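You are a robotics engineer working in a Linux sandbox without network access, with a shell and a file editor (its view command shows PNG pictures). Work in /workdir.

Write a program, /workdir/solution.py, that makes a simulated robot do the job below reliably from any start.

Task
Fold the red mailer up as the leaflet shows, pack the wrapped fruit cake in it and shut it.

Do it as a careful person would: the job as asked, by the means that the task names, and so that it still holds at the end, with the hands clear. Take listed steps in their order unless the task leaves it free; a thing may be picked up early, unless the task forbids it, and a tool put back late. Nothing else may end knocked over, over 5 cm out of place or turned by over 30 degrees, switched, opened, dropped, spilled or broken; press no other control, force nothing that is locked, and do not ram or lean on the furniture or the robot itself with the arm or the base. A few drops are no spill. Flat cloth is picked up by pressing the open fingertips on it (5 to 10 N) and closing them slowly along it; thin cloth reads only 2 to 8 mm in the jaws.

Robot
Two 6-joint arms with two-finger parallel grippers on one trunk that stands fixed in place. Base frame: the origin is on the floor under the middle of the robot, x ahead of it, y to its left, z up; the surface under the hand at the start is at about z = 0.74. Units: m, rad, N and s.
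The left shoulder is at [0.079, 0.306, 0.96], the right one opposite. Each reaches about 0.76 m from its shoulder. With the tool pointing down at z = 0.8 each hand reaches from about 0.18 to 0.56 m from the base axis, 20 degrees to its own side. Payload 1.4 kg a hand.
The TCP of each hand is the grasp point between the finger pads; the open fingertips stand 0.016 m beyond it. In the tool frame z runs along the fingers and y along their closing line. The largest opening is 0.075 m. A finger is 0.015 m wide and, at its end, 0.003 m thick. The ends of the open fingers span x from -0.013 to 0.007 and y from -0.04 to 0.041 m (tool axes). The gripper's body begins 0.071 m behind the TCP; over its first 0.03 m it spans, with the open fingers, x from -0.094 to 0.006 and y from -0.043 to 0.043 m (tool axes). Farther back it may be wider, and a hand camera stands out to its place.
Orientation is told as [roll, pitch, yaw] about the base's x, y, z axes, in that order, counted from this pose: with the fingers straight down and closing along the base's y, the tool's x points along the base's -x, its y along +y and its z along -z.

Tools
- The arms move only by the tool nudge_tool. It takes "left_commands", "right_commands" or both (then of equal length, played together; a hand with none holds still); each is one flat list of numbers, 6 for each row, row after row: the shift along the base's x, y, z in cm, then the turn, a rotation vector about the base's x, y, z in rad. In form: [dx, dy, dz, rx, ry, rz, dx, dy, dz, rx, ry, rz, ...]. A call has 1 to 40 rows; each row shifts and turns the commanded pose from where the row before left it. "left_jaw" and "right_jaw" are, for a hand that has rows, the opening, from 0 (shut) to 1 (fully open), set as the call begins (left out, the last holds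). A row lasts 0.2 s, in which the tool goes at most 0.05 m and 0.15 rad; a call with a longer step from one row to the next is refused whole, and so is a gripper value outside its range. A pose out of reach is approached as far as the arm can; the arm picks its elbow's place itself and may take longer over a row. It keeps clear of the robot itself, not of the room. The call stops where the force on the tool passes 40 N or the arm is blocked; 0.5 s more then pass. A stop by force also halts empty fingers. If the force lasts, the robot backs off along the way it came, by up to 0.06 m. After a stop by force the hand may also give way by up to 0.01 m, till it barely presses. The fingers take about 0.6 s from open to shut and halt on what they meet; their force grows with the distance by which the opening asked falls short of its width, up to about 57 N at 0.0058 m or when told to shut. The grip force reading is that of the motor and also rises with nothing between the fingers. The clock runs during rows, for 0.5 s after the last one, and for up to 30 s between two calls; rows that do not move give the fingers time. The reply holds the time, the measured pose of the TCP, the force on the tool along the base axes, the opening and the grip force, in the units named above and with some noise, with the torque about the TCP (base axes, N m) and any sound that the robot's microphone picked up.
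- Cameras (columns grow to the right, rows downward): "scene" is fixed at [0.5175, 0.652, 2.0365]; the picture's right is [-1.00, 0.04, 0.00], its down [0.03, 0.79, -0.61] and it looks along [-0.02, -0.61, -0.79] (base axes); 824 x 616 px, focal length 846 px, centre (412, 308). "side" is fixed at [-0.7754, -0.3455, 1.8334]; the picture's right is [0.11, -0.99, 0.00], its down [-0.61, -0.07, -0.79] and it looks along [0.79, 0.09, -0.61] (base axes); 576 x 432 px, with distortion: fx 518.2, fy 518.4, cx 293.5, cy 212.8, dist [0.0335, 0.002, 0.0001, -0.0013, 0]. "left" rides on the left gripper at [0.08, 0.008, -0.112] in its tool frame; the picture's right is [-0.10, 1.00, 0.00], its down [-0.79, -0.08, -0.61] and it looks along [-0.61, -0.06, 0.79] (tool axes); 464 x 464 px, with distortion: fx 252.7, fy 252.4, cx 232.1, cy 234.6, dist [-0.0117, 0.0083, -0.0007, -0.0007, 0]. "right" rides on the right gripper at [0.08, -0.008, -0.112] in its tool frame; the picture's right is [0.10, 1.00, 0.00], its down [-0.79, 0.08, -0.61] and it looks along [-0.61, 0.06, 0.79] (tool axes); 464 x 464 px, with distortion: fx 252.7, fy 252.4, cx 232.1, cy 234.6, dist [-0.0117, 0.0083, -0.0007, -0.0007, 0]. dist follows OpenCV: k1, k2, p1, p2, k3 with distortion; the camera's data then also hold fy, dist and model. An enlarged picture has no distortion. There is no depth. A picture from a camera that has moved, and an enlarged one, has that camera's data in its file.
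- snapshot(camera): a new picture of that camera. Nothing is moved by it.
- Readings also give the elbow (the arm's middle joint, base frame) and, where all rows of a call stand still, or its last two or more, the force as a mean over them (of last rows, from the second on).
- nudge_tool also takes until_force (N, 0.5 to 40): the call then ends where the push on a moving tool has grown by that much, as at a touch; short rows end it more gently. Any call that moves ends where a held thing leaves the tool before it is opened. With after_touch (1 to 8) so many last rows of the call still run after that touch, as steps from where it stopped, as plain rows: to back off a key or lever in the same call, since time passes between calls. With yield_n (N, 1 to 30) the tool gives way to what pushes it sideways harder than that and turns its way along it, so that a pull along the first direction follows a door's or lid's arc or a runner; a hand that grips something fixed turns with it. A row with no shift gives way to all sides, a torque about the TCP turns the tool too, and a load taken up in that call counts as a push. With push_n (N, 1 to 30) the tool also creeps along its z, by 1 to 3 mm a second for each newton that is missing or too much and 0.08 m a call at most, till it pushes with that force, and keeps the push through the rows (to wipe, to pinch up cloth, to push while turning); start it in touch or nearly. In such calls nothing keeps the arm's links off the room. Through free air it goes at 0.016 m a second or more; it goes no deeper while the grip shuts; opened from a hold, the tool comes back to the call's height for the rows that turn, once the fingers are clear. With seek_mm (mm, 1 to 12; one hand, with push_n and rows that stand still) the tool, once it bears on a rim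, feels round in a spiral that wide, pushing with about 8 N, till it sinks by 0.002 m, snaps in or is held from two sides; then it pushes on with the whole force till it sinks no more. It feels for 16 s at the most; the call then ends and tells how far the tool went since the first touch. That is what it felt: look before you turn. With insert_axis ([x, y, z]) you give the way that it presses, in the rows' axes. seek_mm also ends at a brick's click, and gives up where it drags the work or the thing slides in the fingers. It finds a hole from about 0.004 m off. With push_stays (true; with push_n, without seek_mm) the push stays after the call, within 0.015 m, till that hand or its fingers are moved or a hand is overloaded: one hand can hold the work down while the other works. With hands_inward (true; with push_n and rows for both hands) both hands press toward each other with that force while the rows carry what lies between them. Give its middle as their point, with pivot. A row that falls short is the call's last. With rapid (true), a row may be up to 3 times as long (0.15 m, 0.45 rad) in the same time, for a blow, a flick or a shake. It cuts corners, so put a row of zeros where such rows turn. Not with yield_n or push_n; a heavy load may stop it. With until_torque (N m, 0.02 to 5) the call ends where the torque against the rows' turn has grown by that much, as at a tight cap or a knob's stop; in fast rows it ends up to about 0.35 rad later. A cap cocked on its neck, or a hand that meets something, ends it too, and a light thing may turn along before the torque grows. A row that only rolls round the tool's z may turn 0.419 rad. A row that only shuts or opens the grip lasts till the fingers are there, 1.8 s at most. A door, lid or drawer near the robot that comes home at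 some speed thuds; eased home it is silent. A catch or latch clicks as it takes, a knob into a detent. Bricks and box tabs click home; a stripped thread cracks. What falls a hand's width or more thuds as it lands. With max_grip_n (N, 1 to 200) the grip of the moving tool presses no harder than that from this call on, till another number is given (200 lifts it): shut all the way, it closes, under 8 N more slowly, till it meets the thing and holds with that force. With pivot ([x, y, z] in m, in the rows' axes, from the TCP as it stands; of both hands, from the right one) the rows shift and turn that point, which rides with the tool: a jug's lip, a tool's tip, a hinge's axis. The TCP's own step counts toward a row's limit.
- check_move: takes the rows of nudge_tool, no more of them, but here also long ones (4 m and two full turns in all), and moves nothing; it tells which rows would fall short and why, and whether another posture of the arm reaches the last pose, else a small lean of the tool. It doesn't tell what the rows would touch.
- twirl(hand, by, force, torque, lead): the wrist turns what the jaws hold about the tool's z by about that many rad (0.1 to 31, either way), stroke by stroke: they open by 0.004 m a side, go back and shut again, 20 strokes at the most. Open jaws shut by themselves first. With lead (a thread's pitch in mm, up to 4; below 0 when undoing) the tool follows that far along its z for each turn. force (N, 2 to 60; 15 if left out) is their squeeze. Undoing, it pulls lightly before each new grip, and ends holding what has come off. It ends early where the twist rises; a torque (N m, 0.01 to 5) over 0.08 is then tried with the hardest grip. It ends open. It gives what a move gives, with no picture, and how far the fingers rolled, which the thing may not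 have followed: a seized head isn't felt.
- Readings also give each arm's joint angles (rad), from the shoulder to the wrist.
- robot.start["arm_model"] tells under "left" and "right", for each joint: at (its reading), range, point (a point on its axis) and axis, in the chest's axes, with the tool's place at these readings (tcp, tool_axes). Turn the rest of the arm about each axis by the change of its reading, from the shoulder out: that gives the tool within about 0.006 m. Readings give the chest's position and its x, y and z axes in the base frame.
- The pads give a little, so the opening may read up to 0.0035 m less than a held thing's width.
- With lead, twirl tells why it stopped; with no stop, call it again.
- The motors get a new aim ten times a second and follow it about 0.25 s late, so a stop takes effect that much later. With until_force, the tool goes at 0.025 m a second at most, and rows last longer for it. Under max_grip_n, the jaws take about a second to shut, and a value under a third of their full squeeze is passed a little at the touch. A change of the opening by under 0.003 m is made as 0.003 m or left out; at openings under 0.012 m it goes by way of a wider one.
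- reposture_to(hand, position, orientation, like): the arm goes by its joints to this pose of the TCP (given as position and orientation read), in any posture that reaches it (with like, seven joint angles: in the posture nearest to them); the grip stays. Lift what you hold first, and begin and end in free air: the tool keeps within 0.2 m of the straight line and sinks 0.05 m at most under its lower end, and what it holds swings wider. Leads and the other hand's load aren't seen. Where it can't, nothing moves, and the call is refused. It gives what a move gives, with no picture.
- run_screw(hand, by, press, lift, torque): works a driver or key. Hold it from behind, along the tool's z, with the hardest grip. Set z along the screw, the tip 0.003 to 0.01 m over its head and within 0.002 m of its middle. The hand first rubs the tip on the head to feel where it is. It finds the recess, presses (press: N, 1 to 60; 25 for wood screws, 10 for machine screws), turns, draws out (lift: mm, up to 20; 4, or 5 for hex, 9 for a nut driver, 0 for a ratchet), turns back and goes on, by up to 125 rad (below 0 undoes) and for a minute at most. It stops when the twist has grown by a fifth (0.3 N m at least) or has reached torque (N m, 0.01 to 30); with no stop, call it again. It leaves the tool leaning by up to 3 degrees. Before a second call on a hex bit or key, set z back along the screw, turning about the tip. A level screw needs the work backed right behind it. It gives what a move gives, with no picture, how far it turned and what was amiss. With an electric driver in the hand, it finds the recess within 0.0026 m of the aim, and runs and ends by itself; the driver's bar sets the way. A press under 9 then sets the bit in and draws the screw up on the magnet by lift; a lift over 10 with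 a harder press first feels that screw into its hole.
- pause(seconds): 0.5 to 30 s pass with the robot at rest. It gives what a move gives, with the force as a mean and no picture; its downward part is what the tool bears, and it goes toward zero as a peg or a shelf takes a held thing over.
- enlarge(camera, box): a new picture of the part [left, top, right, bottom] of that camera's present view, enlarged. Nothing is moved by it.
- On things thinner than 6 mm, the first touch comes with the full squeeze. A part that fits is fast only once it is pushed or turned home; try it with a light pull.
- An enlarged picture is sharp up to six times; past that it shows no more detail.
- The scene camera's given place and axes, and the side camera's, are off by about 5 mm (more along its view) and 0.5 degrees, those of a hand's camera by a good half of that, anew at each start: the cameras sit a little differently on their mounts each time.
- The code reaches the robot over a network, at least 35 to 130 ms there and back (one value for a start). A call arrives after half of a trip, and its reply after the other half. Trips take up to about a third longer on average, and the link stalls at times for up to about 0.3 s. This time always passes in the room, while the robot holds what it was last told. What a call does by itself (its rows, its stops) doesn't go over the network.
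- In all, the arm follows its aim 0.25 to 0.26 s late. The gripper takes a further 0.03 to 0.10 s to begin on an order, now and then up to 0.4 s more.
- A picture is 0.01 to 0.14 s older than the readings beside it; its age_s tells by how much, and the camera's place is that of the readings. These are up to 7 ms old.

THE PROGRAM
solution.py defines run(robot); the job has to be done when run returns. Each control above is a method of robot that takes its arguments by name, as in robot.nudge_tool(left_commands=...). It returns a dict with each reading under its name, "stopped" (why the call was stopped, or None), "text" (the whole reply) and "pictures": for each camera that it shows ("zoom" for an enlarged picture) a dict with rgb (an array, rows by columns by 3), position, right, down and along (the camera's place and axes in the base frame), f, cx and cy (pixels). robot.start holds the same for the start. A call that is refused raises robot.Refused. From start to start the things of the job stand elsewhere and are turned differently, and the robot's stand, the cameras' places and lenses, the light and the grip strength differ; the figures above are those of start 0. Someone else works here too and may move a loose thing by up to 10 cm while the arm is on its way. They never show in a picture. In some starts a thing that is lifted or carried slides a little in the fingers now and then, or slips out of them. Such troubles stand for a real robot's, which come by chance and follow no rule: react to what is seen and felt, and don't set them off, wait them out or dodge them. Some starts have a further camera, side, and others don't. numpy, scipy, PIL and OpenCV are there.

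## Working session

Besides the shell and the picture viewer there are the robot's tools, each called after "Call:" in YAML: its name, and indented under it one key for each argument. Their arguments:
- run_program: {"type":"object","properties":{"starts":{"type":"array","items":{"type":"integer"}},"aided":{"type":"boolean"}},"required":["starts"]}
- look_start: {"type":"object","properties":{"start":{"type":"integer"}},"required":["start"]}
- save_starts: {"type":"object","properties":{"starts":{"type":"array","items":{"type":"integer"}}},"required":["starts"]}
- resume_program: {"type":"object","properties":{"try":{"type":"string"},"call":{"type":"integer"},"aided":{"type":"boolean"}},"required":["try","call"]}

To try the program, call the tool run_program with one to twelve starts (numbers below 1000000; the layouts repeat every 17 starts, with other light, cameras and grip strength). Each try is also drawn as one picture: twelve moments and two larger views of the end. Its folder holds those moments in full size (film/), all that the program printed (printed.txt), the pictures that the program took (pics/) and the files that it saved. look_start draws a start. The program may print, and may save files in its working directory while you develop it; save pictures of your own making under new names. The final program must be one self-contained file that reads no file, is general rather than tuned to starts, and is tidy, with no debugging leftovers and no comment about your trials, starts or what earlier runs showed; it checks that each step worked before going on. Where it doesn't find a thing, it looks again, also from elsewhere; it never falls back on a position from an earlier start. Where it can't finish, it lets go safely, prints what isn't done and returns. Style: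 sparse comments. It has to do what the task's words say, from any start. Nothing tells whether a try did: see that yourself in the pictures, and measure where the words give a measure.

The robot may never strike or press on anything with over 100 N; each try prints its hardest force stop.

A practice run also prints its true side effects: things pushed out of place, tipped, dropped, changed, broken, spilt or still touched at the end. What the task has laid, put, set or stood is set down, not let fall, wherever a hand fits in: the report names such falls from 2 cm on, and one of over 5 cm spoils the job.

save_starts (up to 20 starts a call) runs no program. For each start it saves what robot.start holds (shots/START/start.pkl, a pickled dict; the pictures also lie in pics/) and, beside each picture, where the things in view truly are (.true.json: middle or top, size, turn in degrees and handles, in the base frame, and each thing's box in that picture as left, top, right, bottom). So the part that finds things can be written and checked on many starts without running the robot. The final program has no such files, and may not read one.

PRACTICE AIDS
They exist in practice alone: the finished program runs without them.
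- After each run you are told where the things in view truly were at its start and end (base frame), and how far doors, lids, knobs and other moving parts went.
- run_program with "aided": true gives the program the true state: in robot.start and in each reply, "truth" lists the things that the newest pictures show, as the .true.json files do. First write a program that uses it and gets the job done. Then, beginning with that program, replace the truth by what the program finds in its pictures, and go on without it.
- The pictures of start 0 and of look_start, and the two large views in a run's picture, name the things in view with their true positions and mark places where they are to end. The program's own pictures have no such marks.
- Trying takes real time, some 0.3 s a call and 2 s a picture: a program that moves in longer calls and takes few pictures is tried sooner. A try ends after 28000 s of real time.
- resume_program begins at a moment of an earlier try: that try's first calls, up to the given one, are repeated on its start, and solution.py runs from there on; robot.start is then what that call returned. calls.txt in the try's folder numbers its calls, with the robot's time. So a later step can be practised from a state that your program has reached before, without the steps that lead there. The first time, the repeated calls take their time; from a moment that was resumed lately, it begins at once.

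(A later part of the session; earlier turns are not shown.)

```bash
cd /workdir && ls && wc -l k1.py f1.py p1.py p2.py p3.py f2.py p4.py j1.py dev.py
```

```text
b.sh
cal2.pkl
cal3.pkl
calfit.py
col.py
dev.py
dev2.py
dry.py
ed.py
ev.py
f1.py
f2.py
fake.py
fing.py
ik.py
j1.py
k1.py
lay.py
lays.py
lib0.py
lib1.py
mom.py
mont.py
off.py
old
p1.py
p2.py
p3.py
p4.py
pics
reach.py
rec.py
rect0.py
room.py
runs
s1.py
s2.py
s3.py
s4.py
s5.py
s6.py
s7.py
shots
solution.py
st2.py
start0
stiff.py
stiff2.py
syn.py
t10.py
t11.py
t12.py
t13.py
t14.py
t15.py
t16.py
t17.py
t18.py
t19.py
t20.py
t21.py
t22.py
t23.py
t24.py
t25.py
t26.py
t27.py
t3.py
t4.py
t5.py
t6.py
t7.py
t8.py
t9.py
top.py
v
vis0.py
x1.py
x2.py
x3.py
x4.py
  310 k1.py
  362 f1.py
  144 p1.py
   88 p2.py
  140 p3.py
  142 f2.py
  139 p4.py
  222 j1.py
  119 dev.py
 1666 total
```

```bash
cd /workdir && cat k1.py
```

```text
"""Folds the red mailer, packs the fruit cake and shuts the lid.

Hand poses are those of the fingertips, in mm and degrees, in the mailer's frame:
origin on the table under the middle of its floor, x toward the lid, y to the left.
"""
from contextlib import suppress
from itertools import takewhile

import cv2
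import numpy as np
from scipy import ndimage
from scipy.optimize import least_squares
from scipy.spatial.transform import Rotation

LEFT, RIGHT = 1, -1
SIDES = (LEFT, RIGHT)
NAME = {LEFT: 'left', RIGHT: 'right'}
JOINTS = [0, 1, 3, 4, 5, 6]
STIFFNESS = np.array([250, 300, 350, 22, 14, 10.0])
ARM_ERRORS = np.r_[np.radians([3] * 6), 2, 2, 2, np.radians([0.4] * 3), 3, 3, 3, np.radians([0.3] * 3), 0.007]
STRETCHED = np.array([0, 0, np.pi / 2, 0, np.pi / 2, 0])
DOWN = np.diag([-1.0, 1, -1])
X, Y, Z = np.eye(3)
TIP = 16.0
JAWS = 75.0
TABLE = 740.0
BASE = np.zeros(3)
SHIFT = 0.5


class Trouble(Exception):
    pass


def rot(vector):
    return cv2.Rodrigues(np.array(vector, float))[0]


def turn(axis, degrees):
    return rot(np.asarray(axis) * np.radians(degrees))


def rotvec(matrix):
    return Rotation.from_matrix(matrix).as_rotvec()


def heading(degrees):
    return turn(Z, degrees)[:, 0]


def hand(side, boom, lean=0.0, toward=90.0):
    """Tool axes with the camera boom at an azimuth and the hand leaning toward another; mirrored for RIGHT."""
    return turn(heading(side * toward + 90), lean) @ turn(Z, side * boom - 180) @ DOWN


def at(side, x, y, z):
    return np.array([x, side * y, z], float)


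def unit(vector):
    return np.asarray(vector, float) / np.linalg.norm(vector)


def push(force, offset):
    """The wrench of a force that the hand exerts at an offset from its fingertips."""
    return np.r_[force, np.cross(np.asarray(offset) / 1000, force)]


def picture_axes(picture):
    return Rotation.from_matrix(np.array([picture[k] for k in ('right', 'down', 'along')]).T).as_matrix()


class Arm:
    """Kinematics in the base frame (mm), with the joint offsets that the calibration finds."""

    def __init__(self, start, side):
        model, chest = start['arm_model'][NAME[side]], np.array(start['chest position'])
        axes = np.array(model['axis'])[JOINTS]
        self.zero = np.array(model['at'])[JOINTS]
        self.limits = np.array(model['range'])[JOINTS]
        self.points = (np.array(model['point'])[JOINTS] + chest) * 1000
        self.axes = axes / np.linalg.norm(axes, axis=1)[:, None]
        self.tcp = (np.array(model['tcp']) + chest) * 1000
        self.tool = Rotation.from_matrix(np.array(model['tool_axes']).T).as_matrix()
        picture = start['pictures'][NAME[side]]
        self.eye = self.tool.T @ (np.array(picture['position']) * 1000 - self.tcp) - TIP * Z
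        self.gaze = self.tool.T @ picture_axes(picture)
        self.tcp, self.tool, self.points, self.axes = self.chain(STRETCHED)
        self.zero = STRETCHED
        self.correct(np.zeros(len(ARM_ERRORS)))

    def correct(self, errors):
        self.errors = errors
        self.offsets, self.shift, tilt, self.mount, twist, (self.depth,) = np.split(errors * ARM_ERRORS, [6, 9, 12, 15, 18])
        self.tilt, self.twist = rot(tilt), rot(twist)

    def chain(self, q):
        R, t, points, axes = np.eye(3), np.zeros(3), [], []
        for point, axis, angle in zip(self.points, self.axes, q - self.zero):
            point, axis = R @ point + t, R @ axis
            points.append(point)
            axes.append(axis)
            step = rot(axis * angle)
            R, t = step @ R, step @ (t - point) + point
        return R @ self.tcp + t, R @ self.tool, np.array(points), np.array(axes)

    def pose(self, readings):
        """Where the fingertips truly are, and the tool's axes."""
        tcp, R = self.chain(readings + self.offsets)[:2]
        return self.points[0] + self.shift + self.tilt @ (tcp + TIP * R[:, 2] - self.points[0]), self.tilt @ R

    def camera(self, readings):
        tip, R = self.pose(readings)
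        return tip + R @ (self.eye + self.mount), R @ self.twist @ self.gaze

    def give(self, q, wrench):
        """How far the soft joints yield while the fingertips exert a wrench."""
        tcp, R, points, axes = self.chain(q)
        return (np.cross(axes, (tcp + TIP * R[:, 2] - points) / 1000) @ wrench[:3] + axes @ wrench[3:]) / STIFFNESS

    def posture(self, tip, R):
        """Joint angles that put the fingertips there, or None."""
        P, sign = self.points, np.sign(self.axes.sum(1))
        knuckle = np.array([P[4, 0], P[0, 1], P[5, 2]])
        whole = R @ self.tool.T
        wrist = tip - R[:, 2] * TIP - whole @ (self.tcp - knuckle) - P[0]
        swing = np.arctan2(wrist[1], wrist[0])
        pitch, yaw, roll = Rotation.from_matrix(rot(-swing * Z) @ whole).as_euler('YZX')
        upper, fore, last = (complex(v[2], v[0]) for v in (P[2] - P[1], P[3] - P[2], knuckle - P[3]))
        span = complex(wrist[2] + P[0, 2] - P[1, 2], np.hypot(*wrist[:2]) + P[0, 0] - P[1, 0]) - last * np.exp(1j * pitch)
        cosine = (abs(span) ** 2 - abs(upper) ** 2 - abs(fore) ** 2) / (2 * abs(upper) * abs(fore))
        if abs(cosine) > 0.985:
            return None
        elbow = np.arccos(cosine) - np.angle(fore / upper)
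        shoulder = np.angle(span / (upper + fore * np.exp(1j * elbow)))
        return sign * [swing, shoulder, elbow, (pitch - shoulder - elbow + np.pi) % (2 * np.pi) - np.pi, yaw, roll] + STRETCHED

    def solve(self, tip, R):
        """The readings at which the fingertips are truly there, or None."""
        q = self.posture(self.points[0] + (tip - self.shift - self.points[0]) @ self.tilt, self.tilt.T @ R)
        return q - self.offsets if q is not None and self.margin(q - self.offsets) > 0.03 else None

    def joints_of(self, picture):
        R = picture_axes(picture) @ self.gaze.T
        return self.posture(np.array(picture['position']) * 1000 - R @ self.eye, R)

    def margin(self, q):
        return min((q - self.limits[:, 0]).min(), (self.limits[:, 1] - q).min())


def mirrored(points):
    return [(x, -y) for x, y in points]


def symmetric(points):
    return points + mirrored(points)[::-1]


def blank():
    """The panels of the die-cut card: parent, a point of the crease, the crease's axis, outline."""
    panels = {
        'floor': (None, (0, 0), Z, symmetric([(-61.5, 108.2), (61.5, 108.2)])),
        'front': ('floor', (-61.5, 0), Y, symmetric([(-114, 3), (-118, 9), (-124, 10.6), (-124, 105), (-61.5, 105)])),
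        'back': ('floor', (61.5, 0), -Y, symmetric([(61.5, 105), (124.6, 105)])),
        'lid': ('back', (124.6, 0), -Y, symmetric([(124.6, 96.6), (243.6, 96.6)])),
        'flap': ('lid', (243.6, 0), -Y, symmetric([(243.6, 91.6), (277, 91.6), (286, 90), (293, 85), (297.5, 78), (299, 70)])),
    }
    ear = [(64.3, 105), (64.3, 157), (68, 161), (106.5, 161), (120.3, 136), (122, 105)]
    inner = [(58.7, 178), (55.8, 237.5), (44, 237.5), (42, 240.5), (22, 240.5), (20, 237.5)]
    wing = [(127, 96.6), (128, 104), (133, 115), (143, 126), (158, 138), (177, 149.7), (218, 149.7), (236.5, 96.6)]
    for s in SIDES:
        for name, parent, crease, outline in (
                ('front ear', 'front', 105, [(-x, y) for x, y in ear]),
                ('back ear', 'back', 105, ear),
                ('outer', 'floor', 108.2, [(-62.7, 108.2), (-62.7, 171.3), (62.7, 171.3), (62.7, 108.2)]),
                ('rim', ('outer', s), 171.3, [(-58.7, 171.3), (-58.7, 178), (58.7, 178), (58.7, 171.3)]),
                ('inner', ('rim', s), 178, inner + [(-x, y) for x, y in inner[::-1]]),
                ('wing', 'lid', 96.6, wing)):
            panels[name, s] = (parent, (0, s * crease), s * X, outline if s > 0 else mirrored(outline))
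    return panels


PANELS = blank()
CARD = 3.0


def placement(panel, angles):
    """Rotation and shift that take a point of the flat card to where the folds have brought it."""
    parent, crease, axis, _ = PANELS[panel]
    if parent is None:
        return np.eye(3), np.zeros(3)
    R, t = placement(parent, angles)
    fold, crease = turn(axis, angles.get(panel, 0)), np.r_[crease, CARD / 2]
    return R @ fold, R @ (crease - fold @ crease) + t


def on(panel, point, angles):
    R, t = placement(panel, angles)
    return np.asarray(point, float) @ R.T + t


class Hands:
    """Moves both hands along paths given in the mailer's frame."""

    def __init__(self, robot, start):
        self.robot, self.reply, self.clicks = robot, robot.start, 0
        self.angles = dict.fromkeys(PANELS, 0.0)
        self.arms = {s: Arm(start, s) for s in SIDES}
        self.origin, self.axes = TABLE * Z, np.eye(3)
        self.sync()

    def read(self, side, what):
        return self.reply[f'{NAME[side]}_{what}']

    def joints(self, side):
        return np.array(self.read(side, 'joint angles'))[JOINTS]

    def opening(self, side):
        return self.read(side, 'opening') * 1000

    def tip(self, side):
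        tip, R = self.arms[side].pose(self.joints(side))
        return self.axes.T @ (tip - self.origin), self.axes.T @ R

    def sync(self):
        self.sent = {s: (np.array(self.read(s, 'position')) * 1000,
                         Rotation.from_euler('xyz', self.read(s, 'orientation')).as_matrix() @ DOWN) for s in SIDES}
        self.aim_here()

    def aim_here(self):
        self.aim = {s: (*self.tip(s), np.zeros(6)) for s in SIDES}

    def set_frame(self, pose):
        origin, axes = np.r_[pose[:2], TABLE], turn(Z, pose[2])
        change, shift = axes.T @ self.axes, axes.T @ (self.origin - origin)
        self.aim = {s: (change @ p + shift, change @ R, np.r_[change @ w[:3], change @ w[3:]])
                    for s, (p, R, w) in self.aim.items()}
        self.origin, self.axes = origin, axes

    def solve(self, side, point, R, slack=0):
        """Joint readings for a pose, or None; the hand may turn by the slack to get there."""
        arm, point = self.arms[side], self.origin + self.axes @ point
        across = unit(np.cross(point - arm.points[0], Z))
        turns = ((0, Z), *((sign * angle, axis) for angle in range(2, slack + 1, 2)
                           for axis in (across, np.cross(across, Z), Z) for sign in (1, -1)))
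        found = (arm.solve(point, turn(axis, angle) @ self.axes @ R) for angle, axis in turns)
        return next((q for q in found if q is not None), None)

    def reaches(self, side, *path):
        """Whether the arm gets to all these poses, and a little beyond."""
        beyond = self.origin - self.arms[side].points[0]
        return all(self.solve(side, point + spare * unit(point + beyond @ self.axes), R) is not None
                   for point, R in path for spare in (0, 6))

    def postures(self, side, start, goal, count):
        """Joint angles along a straight move, or along a move by the joints where that leaves the arm's reach."""
        (p0, R0), (p, R) = start, goal
        spin, shares = rotvec(R @ R0.T), np.arange(count + 1) / count
        angles = [self.solve(side, p0 + f * (p - p0), rot(f * spin) @ R0, 18) for f in shares]
        if angles[-1] is None:
            raise Trouble(f'the {NAME[side]} hand cannot reach {np.round(p)}')
        if any(q is None for q in angles[1:]):
            first = self.joints(side) if angles[0] is None else angles[0]
            angles = [first + f * (angles[-1] - first) for f in shares]
        return zip(shares[1:], angles[1:])

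    def rows(self, side, path, step):
        arm, rows, sent, (p0, R0, w0) = self.arms[side], [], self.sent[side], self.aim[side]
        for p, R, *wrench in path:
            p, R = p0 if p is None else np.array(p, float), R0 if R is None else R
            w = np.r_[wrench[0], 0, 0, 0][:6] if wrench else np.zeros(6)
            count = int(max(np.linalg.norm(p - p0) / step, np.linalg.norm(rotvec(R @ R0.T)) / min(0.13, step / 120),
                            np.linalg.norm((w - w0)[:3]) / 5)) + 1
            for f, q in self.postures(side, (p0, R0), (p, R), count):
                load = ((w0 + f * (w - w0)).reshape(2, 3) @ self.axes.T).ravel()
                new = arm.chain(q + arm.give(q, load))[:2]
                row = np.r_[(new[0] - sent[0]) / 10, rotvec(new[1] @ sent[1].T)]
                parts = int(max(np.linalg.norm(row[:3]) / 4.9, np.linalg.norm(row[3:]) / 0.148)) + 1
                rows += [(row / parts).tolist()] * parts
                sent = new
            p0, R0, w0 = p, R, w
        return rows, sent, (p0, R0, w0)

    def move(self, paths, step=40, hold=0, jaws=None, force=200, carrying=False):
        """Runs a path of (point, axes[, wrench]) for one hand or both; None keeps the point or axes."""
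        plans = {s: self.rows(s, path, step) for s, path in paths.items()}
        count = max(len(plan[0]) for plan in plans.values()) + hold
        options = {} if jaws is None else {'max_grip_n': force, **{f'{NAME[s]}_jaw': jaws / JAWS for s in paths}}
        for s, (_, sent, aim) in plans.items():
            self.sent[s], self.aim[s] = sent, aim
        for first in range(0, count, 40):
            for s, (rows, _, _) in plans.items():
                options[f'{NAME[s]}_commands'] = sum((rows + [[0.0] * 6] * count)[first:min(count, first + 40)], [])
            self.reply, options = self.robot.nudge_tool(**options), {}
            self.clicks += self.reply['text'].count('click')
            if self.reply['stopped'] or 'out of reach' in self.reply['text']:
                aims = dict(self.aim)
                self.sync()
                if 'left the tool' in self.reply['text'] and not carrying:
                    return self.move({s: [aims[s]] for s in SIDES}, step=10, hold=hold, carrying=True)
                raise Trouble(self.reply['stopped'] or 'an arm fell short of its aim')

    def go(self, side, *path, **options):
        self.move({side: path}, **options)

    def grip(self, side, opening, force=200, hold=4):
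        self.go(side, self.aim[side], jaws=opening, force=force, hold=hold)

    def wait(self, seconds):
        self.reply = self.robot.pause(seconds=seconds)
```

```bash
cd /workdir && cat f1.py
```

```text
def sole(R, opening=0.0):
    """How far the lowest corner of the fingertips lies below their middle."""
    return 6 * abs(R[2, 0]) + (opening / 2 + 3) * abs(R[2, 1])


def blend(x, knots, axes):
    """Tool axes part way along a list of them."""
    place = np.interp(x, knots, range(len(knots)))
    i = min(int(place), len(knots) - 2)
    return rot((place - i) * rotvec(axes[i + 1] @ axes[i].T)) @ axes[i]


def normal(panel, angles):
    return placement(panel, angles)[0][:, 2]


def press(rig, side, point, R, force):
    """Comes down on the card with shut fingers and keeps leaning on it."""
    point = point + sole(R) * Z
    rig.go(side, (point + 12 * Z, R))
    rig.go(side, (point - 3.5 * Z, R), step=4, hold=1, tag='touch')
    rig.go(side, (point - force / 7 * Z, R, -force * Z), hold=1, tag='press')
    if rig.tip(side)[0][2] < point[2] - 16:
        raise Trouble('a finger slid off the card')


def release(rig, side, height=110):
    point, R, _ = rig.aim[side]
    rig.go(side, (point + 5 * Z, R), (point + 18 * Z, R), (np.r_[point[:2], height], R))


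def hold_flat(rig, side):
    R = hand(side, 170, 8)
    rig.go(side, (at(side, 0, 205, 100), R), jaws=0)
    press(rig, side, at(side, 0, 205, CARD), R, 22)


def inside(side):
    return hand(side, 180, 24, 180)


def hold_floor(rig, side):
    R = inside(side)
    rig.go(side, (at(side, -45, 130, 170), R), (at(side, -35, 62, 110), R), (at(side, -22, 62, 45), R), jaws=0)
    press(rig, side, at(side, -10, 62, CARD), R, 12)


def leave_floor(rig, side):
    point, R, _ = rig.aim[side]
    rig.go(side, (point + 5 * Z, R), (point + (-10, 0, 45), R), (point + (-25, 0, 110), R), (at(side, -45, 130, 170), R))


def hold_rim(rig, side):
    R = hand(side, 180, 34, 100)
    rig.go(side, (at(side, -30, 190, 170), R), (at(side, -20, 150, 130), R), (at(side, 0, 112, 90), R), jaws=0)
    press(rig, side, at(side, 0, 103, 66.5), R, 24)


def leave_rim(rig, side):
    point, R, _ = rig.aim[side]
    rig.go(side, (point, R), (point + 8 * Z, R), (at(side, 0, 112, 90), R), (at(side, -20, 150, 130), R), (at(side, -30, 190, 170), R))


def take_front(rig, side, y, lean=0, force=35):
    """Grips the standing front wall by its faces."""
    R = turn(Y, rig.angles['front'] - 90) @ hand(side, 90, lean)
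    grip, above = (on('front', at(side, -61.5 - reach, y, 1.5), rig.angles) for reach in (24, 85))
    rig.go(side, (above + 50 * Z, R), (above, R), jaws=32)
    rig.go(side, (grip, R), hold=1)
    rig.grip(side, 0, force)
    if not 0.5 < rig.opening(side) < 6:
        raise Trouble('the front wall is not in the fingers')
    return grip, R


def let_go(rig, side):
    point, R, _ = rig.aim[side]
    rig.go(side, (point, R))
    rig.grip(side, 28)
    rig.go(side, (point - 75 * R[:, 2], R), tag='let go')


def on_front(side, angle, force=4.2):
    """A fingertip on the free edge of the front wall, later on its outside."""
    angles = {'front': angle}
    along, _, square = placement('front', angles)[0].T
    if angle < 90:
        point = on('front', at(side, -124, 78, 0), angles) - (np.interp(angle, [30, 70], [-1, 4]), 0, np.interp(angle, [30, 70], [20, 14]))
    else:
        point = on('front', at(side, -112, 78, -4), angles)
    R = turn(Y, np.interp(angle, [30, 70], [-20, 0])) @ hand(side, 90, 25)
    return point, R, force * (square + along * np.interp(angle, [15, 70], [1.8, 0]))


def fold_front_wall(rig, side, top):
    """Lifts the wall by the corner that juts over the table's edge, and bends it far past upright."""
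    first = max(rig.angles['front'], 0)
    start, R, _ = on_front(side, first, 0)
    holding = hand(-side, 180, 25)
    rig.move({-side: [(at(side, 20, 15, 70), holding)], side: [(at(side, -135, 88, 100), R)]}, jaws=0)
    press(rig, -side, at(side, 20, 15, CARD), holding, 22)
    rig.go(side, (start + at(side, -14, 6, 40), R))
    rig.go(side, (start + at(side, -12, 6, 0), R), (start, R, (7 if first < 20 else 1) * X), step=10, hold=1, tag='edge')
    angles = np.r_[np.linspace(3, 60, 16), np.linspace(70, top, 12)]
    rig.go(side, *[on_front(side, a, np.interp(a, [120, 156], [4.2, 7.5])) for a in angles if a > first], tag='arc')
    rig.wait(10)
    rig.go(side, *[on_front(side, a, f) for a, f in ((148, 3), (140, 2), (125, 1.5), (110, 1), (95, 0), (80, 0))], tag='off')
    rig.move({s: [(rig.aim[s][0] + 5 * Z, None), (np.r_[rig.aim[s][0][:2], 110], None)] for s in SIDES}, tag='front done')


def behind_lid(side, angle, moment=1.0, x=None):
    """A fingertip on the outside of the lid, bending the back wall to this angle."""
    x = x or np.interp(angle, [20, 80, 95, 112], [280, 262, 258, 232])
    angles = {'back': angle, 'lid': min(moment, 1) * np.interp(x, [124, 260], [0, 11])}
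    point = on('lid', at(side, x, 55, np.interp(angle, [20, 80, 112], [-20, -14, -3])), angles)
    axes = [hand(side, *way) for way in ((218, 56, 133), (160, 50, 115), (105, 14, 70), (120, 10, 150))]
    return point, blend(angle, [50, 90, 115, 145], axes), moment * 270 / (x - 61.5) * normal('lid', angles)


def beside_lid(side, angle, y=175):
    point, R, _ = behind_lid(side, angle, 0)
    return at(side, point[0], y, point[2]), R


def break_back_crease(rig, side):
    """One hand pins the back wall, the other swings the floor up by the front wall; let down again, the lid stands off the table."""
    grip, R = take_front(rig, side, 50, 25)
    pinning, hinge, foot = hand(-side, 90, 26, 120), np.array([61.5, 0, 1.5]), np.array([-61.5, 0, 1.5])
    rig.go(-side, (at(-side, 95, 75, 110), pinning), jaws=0)
    press(rig, -side, at(-side, 95, 55, CARD), pinning, 24)

    def swung(angle, strain=0.0):
        floor, wall = turn(Y, angle), turn(Y, min(angle, 22))
        return hinge + floor @ (foot - hinge) + wall @ (grip - foot), wall @ R, 3 * strain * floor[:, 2]

    rig.go(side, *[swung(a, 1) for a in np.linspace(6, 64, 9)], step=20, tag='swung')
    rig.wait(9)
    rig.go(side, *[swung(a) for a in (54, 44, 34)], step=20, tag='eased')
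    rig.go(-side, (None, None), (rig.aim[-side][0] + 20 * Z, None), (at(-side, 85, 130, 150), pinning), tag='released')
    rig.go(side, *[swung(a) for a in (25, 15, 6, 0)], step=15, tag='lowered')
    let_go(rig, side)


def crease_back_wall(rig, side, top):
    start = min(rig.angles['back'] - 6, 75)
    hold_flat(rig, -side)
    rig.go(side, (at(side, 60, 215, 190), hand(side, 170, 40, 120)), beside_lid(side, start), jaws=0)
    rig.go(side, behind_lid(side, start, 0), tag='under')
    rig.go(side, *[behind_lid(side, a, np.interp(a, [start, 100], [0, 1])) for a in np.linspace(start, 122, 10)], tag='arc')
    slide = [behind_lid(side, 122, 0.8, x) for x in (200, 170, 140, 113)]
    rig.go(side, *slide, step=15, tag='slid')
    rig.go(side, *[behind_lid(side, a, np.interp(a, [122, 156], [0.9, 1.45]), 113) for a in np.linspace(126, top, 6)], tag='pressed')
    rig.wait(10)
    rig.go(side, *[behind_lid(side, a, 0.6, 113) for a in (top - 8, 136, 128)], *slide[::-1],
           *[behind_lid(side, a, np.interp(a, [90, 140], [0, 1])) for a in (122, 114, 106, 100, 94, 88, 82, 78)], tag='off')
    rig.go(side, beside_lid(side, 78, 190))
    release(rig, -side)


def on_ear(side, wall, angles, angle, moment=1.0):
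    """A fingertip on the outside of an ear, bending it to this angle; pushed high up, the back wall would give instead."""
    ear = (f'{wall} ear', side)
    angles = {**angles, ear: angle}
    if wall == 'back':
        R = blend(angle, [0, 70, 140], [hand(side, 200, 54, 108), hand(side, 208, 54, 118), hand(side, 222, 54, 138)])
        x, y = np.interp(angle, [40, 100], [73.5, 93.5]), np.interp(angle, [40, 100], [148, 141])
    else:
        R, x, y = hand(side, 242, 12, 125), -95.5, 141
    return on(ear, at(side, x, y, -4), angles), R, moment * 2.1 * normal(ear, angles)


def fold_ear(rig, side, wall, edge, top):
    """A side panel that may jut over the table's edge is never pressed."""
    (hold_flat if side == edge else hold_floor)(rig, -side)
    start, R, _ = on_ear(side, wall, rig.angles, 0, 0)
    if wall == 'back':
        start = start + 32 * X
        way = [at(side, 30, 195, 110), at(side, start[0], 178, 70), at(side, start[0], 165, 25), start]
    else:
        start = start - 28 * X
        way = [np.r_[start[:2], 100], start]
    rig.go(side, *[(point, R) for point in way], jaws=0, tag='at ear')
    rig.go(side, *[on_ear(side, wall, rig.angles, a, np.interp(a, [-10, 10], [0, 1])) for a in np.linspace(-10, top, 14)], tag='ear')
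    rig.wait(10)
    path = [on_ear(side, wall, rig.angles, a, np.interp(a, [85, top], [0, 1])) for a in np.linspace(top - 10, 75, 6)]
    point, R, _ = path[-1]
    rig.go(side, *path, (point - 75 * R[:, 2], R), tag='off')
    (release if side == edge else leave_floor)(rig, -side)


def hold_upright(rig, side, y, lean, force):
    """Grips the front wall, sets it upright and presses the mailer down by it."""
    grip, R = take_front(rig, side, y, lean, 200)
    foot, upright = np.array([-61.5, 0, 1.5]), turn(Y, 90 - rig.angles['front'])
    grip, R = foot + upright @ (grip - foot), upright @ R
    rig.go(side, (grip, R, -force * Z), tag='upright')
    return grip, R


def crease_side(rig, side, top=64):
    """Rolls the mailer over the foot of a side wall, so that the table bends that wall up."""
    grip, R = hold_upright(rig, side, 68, -12, 4)
    hinge = at(side, 0, 108.2, 0)

    def rolled(angle, moment):
        roll = turn(X, -side * angle)
        point = hinge + roll @ (grip - hinge)
        return point, roll @ R, np.r_[0, 0, -4, push(-4 * Z, hinge - point)[3] - side * 0.17 * moment, 0, 0]

    rig.go(side, *[rolled(a, 1) for a in np.linspace(8, top, 8)], tag='rolled')
    rig.wait(8)
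    rig.go(side, *[rolled(a, a > 40) for a in np.linspace(top - 8, 0, 8)], (grip, R), tag='back')
    let_go(rig, side)


def over_wall(side):
    """The inner fingertip's way up a side panel and over the wall's top, with the force it needs."""
    for a in (25, 35, 47, 60, 75, 88):
        c, s, _ = heading(a)
        yield at(side, -8, 108 + 125 * c + np.interp(a, [25, 35, 60], [14, 0, 4]), 125 * s - 20), 1.3 * (a > 30) * at(side, 0, -1, c)
    for a in (0, 20, 40, 60, 80, 100, 115):
        c, s, _ = heading(a)
        yield at(side, -8, 106 - 41 * s + 3 * c, 66 + 41 * c + 3 * s), 3.7 * at(side, 0, -c, -s)


def square_back_wall(rig, side):
    """Folding the ears has opened the wall; while it leans, they stand too high for the inner wall to pass."""
    start = min(rig.angles['back'] - 10, 68)
    rig.go(side, (at(side, 0, 210, 190), hand(side, 170, 40, 120)), beside_lid(side, start), behind_lid(side, start, 0), jaws=0, tag='behind')
    rig.go(side, *[behind_lid(side, a, 0.3) for a in (72, 84, 94)], hold=8, tag='squared')
    rig.go(side, behind_lid(side, 85, 0), step=8)
    rig.go(side, behind_lid(side, 72, 0), beside_lid(side, 72, 190), (at(side, 0, 230, 190), hand(side, 170, 40, 120)), tag='off')


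def seat_tabs(rig, side):
    """Squeezes the double wall, then strokes it downward with a light grip until the tabs click into their slots."""
    R, before = inside(side), rig.clicks
    rig.go(side, (at(side, -8, 104, 19), R), jaws=0, hold=4, tag='squeeze'); st(rig, side)
    width = rig.opening(side)
    for tighter in (0.3, 0.8, 0, 1.3):
        rig.go(side, (at(side, -8, 105, 20), R), jaws=14, hold=3, tag='open'); st(rig, side)
        rig.grip(side, width - tighter); rig.say('again', [side]); st(rig, side)
        rig.go(side, (at(side, -8, 105, 11), R, -6 * Z), step=2, hold=2, tag='slide'); st(rig, side)
        if rig.clicks >= before + 2:
            return


def roll_side(rig, side):
    """Raises a side wall, rolls its inner wall over the ears and presses the tabs home."""
    grip, held = hold_upright(rig, -side, 62, 28, 12)
    square_back_wall(rig, side)
    R, half, path = inside(side), at(side, 0, 25.5, 0), []
    for i, (point, force) in enumerate(over_wall(side)):
        lean = turn(X, -side * np.interp(i, [2, 6], [25, 0]))
        path.append((point + lean @ half, lean @ R, push(force, -lean @ half)))
    rig.go(side, (np.r_[path[0][0][:2], 150], path[0][1]), path[0], jaws=48, tag='outside')
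    rig.go(side, *path[1:], step=20, tag='roll')
    for opening, z in ((44, 35), (37, 22), (29, 17)):
        rig.go(side, (at(side, -8, 110.5 - opening / 2, z), R), jaws=opening, tag='close')
    rig.go(-side, (grip, held), tag='eased')
    seat_tabs(rig, side)
    rig.go(side, (at(side, -8, 105, 12), R), (at(side, -8, 105, 85), R), jaws=26, tag='up')
    rig.grip(side, 0, hold=2)
    press(rig, side, at(side, -8, 103, 66.5), R, 22)
    rig.go(side, (None, None), (at(side, -8, 105, 90), R), (at(side, -25, 105, 120), R), (at(side, -45, 150, 170), R), tag='pressed')
    let_go(rig, -side)


def on_wing(side, angles, angle, moment=1.0):
    """A fingertip on the outside of a lid wing, bending it to this angle."""
    wing = ('wing', side)
    angles = {**angles, wing: angle, 'lid': angles['lid'] + 8 * moment * heading(angle)[0]}
    R = blend(angle, [0, 70], [hand(side, 228, 42, 122), hand(side, 232, 34, 122)])
    return on(wing, at(side, 180, 139, -5), angles), R, moment * 3.5 * normal(wing, angles)


def fold_wing(rig, side, top):
    grip, held = take_front(rig, -side, 45, 25)
    rig.go(-side, (grip, held, -8 * Z), tag='holding')
    start, R, _ = on_wing(side, rig.angles, 0, 0)
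    rig.go(side, (at(side, 10, 190, 140), R), (at(side, start[0] + 10, 172, 122), R), (start + 11 * X, R), jaws=0, tag='at wing')
    rig.go(side, *[on_wing(side, rig.angles, a, min(1, a / 12)) for a in np.linspace(0, top, 12)], tag='wing')
    rig.wait(8)
    path = [on_wing(side, rig.angles, a, np.interp(a, [85, top], [0, 1])) for a in np.linspace(top - 10, 70, 6)]
    rig.go(side, *path, (at(side, -20, 190, 150), None), tag='off')
    let_go(rig, -side)


def on_flap_edge(side, lid, flap, strain=0.0):
    """The tuck flap's free edge between the fingers."""
    angles = {'back': 90, 'lid': lid, 'flap': flap}
    into, across = -at(side, *heading(18)), -side * Z
    R = placement('flap', angles)[0] @ np.c_[np.cross(across, into), across, into]
    return on('flap', at(side, 268, 55, 1.5), angles), R, strain * np.r_[-3.6 * normal('lid', angles), -0.2 * Y]


def crease_flap(rig, side, top):
    hold_rim(rig, -side)
    grip, R, _ = on_flap_edge(side, rig.angles['lid'], max(rig.angles['flap'], 20))
    rig.go(side, (at(side, -20, 130, 250), R), (grip - 45 * R[:, 2], R), jaws=64, tag='over flap')
    rig.go(side, (grip, R), hold=1)
    rig.grip(side, 0, 35)
    if not 0.5 < rig.opening(side) < 8:
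        raise Trouble('the tuck flap is not in the fingers')
    rig.go(side, *[on_flap_edge(side, *way) for way in ((-5, 50, 0.6), (-12, 75, 1), (-24, 95, 1), (-36, top, 1))], hold=2, tag='creased')
    rig.wait(5)
    back = ((-27, 100, 0.6), (-15, 80, 0.2), (0, 62, -0.3), (12, 60, -0.3), (0, 60, 0))
    rig.go(side, *[on_flap_edge(side, *way) for way in back], step=20, tag='relaxed')
    rig.grip(side, 50)
    grip, R, _ = rig.aim[side]
    rig.go(side, (grip - 55 * R[:, 2], R), tag='let go')
    leave_rim(rig, -side)


def on_lid(side, angle, moment=1.0):
    """A fingertip on the outside of the lid."""
    angles = {'back': 90, 'lid': angle}
    point = on('lid', at(side, 226, -15, np.interp(angle, [0, 30], [-15, -4.5])), angles)
    return point, hand(side, 90, 32, 130), moment * 2.8 * normal('lid', angles)


def crease_lid(rig, side):
    hold_rim(rig, -side)
    first = rig.angles['lid'] - 5
    start, R, _ = on_lid(side, first, 0)
    rig.go(side, (at(side, 20, 20, 255), R), (np.r_[start[:2] - (10, 0), 228], R), (start, R), jaws=0, tag='behind')
    rig.go(side, *[on_lid(side, a, np.clip(a / 10, 0, 1)) for a in np.linspace(first + 5, 85, 14)], step=25, tag='lid')
    rig.wait(8)
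    rig.go(side, *[on_lid(side, a, 0) for a in (75, 60, 45, 35)], step=15, tag='eased')
    rig.go(side, (rig.aim[side][0] + 50 * Z, None))
    leave_rim(rig, -side)


def on_flap(side, lid, flap, strain=0.85, reach=31):
    """A fingertip on the outside of the tuck flap, with the force that holds flap and lid at these angles."""
    angles = {'back': 90, 'lid': lid, 'flap': flap}
    along, _, square = placement('flap', angles)[0].T
    bend = 5 * (flap - 57) / reach
    pull = (7 * (lid - 46) - bend * (reach + 119 * heading(flap)[0])) / 119
    return on('flap', at(side, 243.6 + reach, -15, -4.5), angles), hand(side, 90, 32, 130), strain * (bend * square + pull * along)


def tuck_flap(rig, side):
    """Bends the flap in behind the front wall, then presses the lid down."""
    hold_rim(rig, -side)
    start, R, _ = on_flap(side, rig.angles['lid'], rig.angles['flap'], 0)
    rig.go(side, (start + at(side, -8, 40, 80), R), (start + (-8, 0, 30), R), (start + (-4, 0, 10), R), jaws=0)
    rig.go(side, (start, R), step=15, tag='on flap')
    spot, held, down = rig.aim[-side]
    for way in ((60, 70), (64, 80), (61, 90), (57, 100), (57, 108), (64, 108), (72, 105)):
        point, R, force = on_flap(side, *way)
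        rig.move({side: [(point, R, force)], -side: [(spot, held, down[:3] - 0.5 * force[0] * X)]}, step=6, hold=1, tag=str(way))
    rig.move({side: [(point + (-3, 0, 0), R), (point + (-16, 0, 6), R)], -side: [(spot, held, down)]}, step=5, tag='eased')
    rig.go(side, ((-75, 0, 135), R), tag='off')
    rig.go(side, ((-35, 0, 135), R), ((-45, 0, 74), R, -2 * Z), step=10, tag='down')
    leave_rim(rig, -side)
    rig.go(side, ((-48, 0, 69), R, -8 * Z), step=5, tag='shut')
    rig.wait(10)
    rig.go(side, ((-48, 0, 74), R), ((-48, 0, 87), R), step=2, tag='eased')
    rig.go(side, (at(side, -70, 60, 160), R), tag='up')
```

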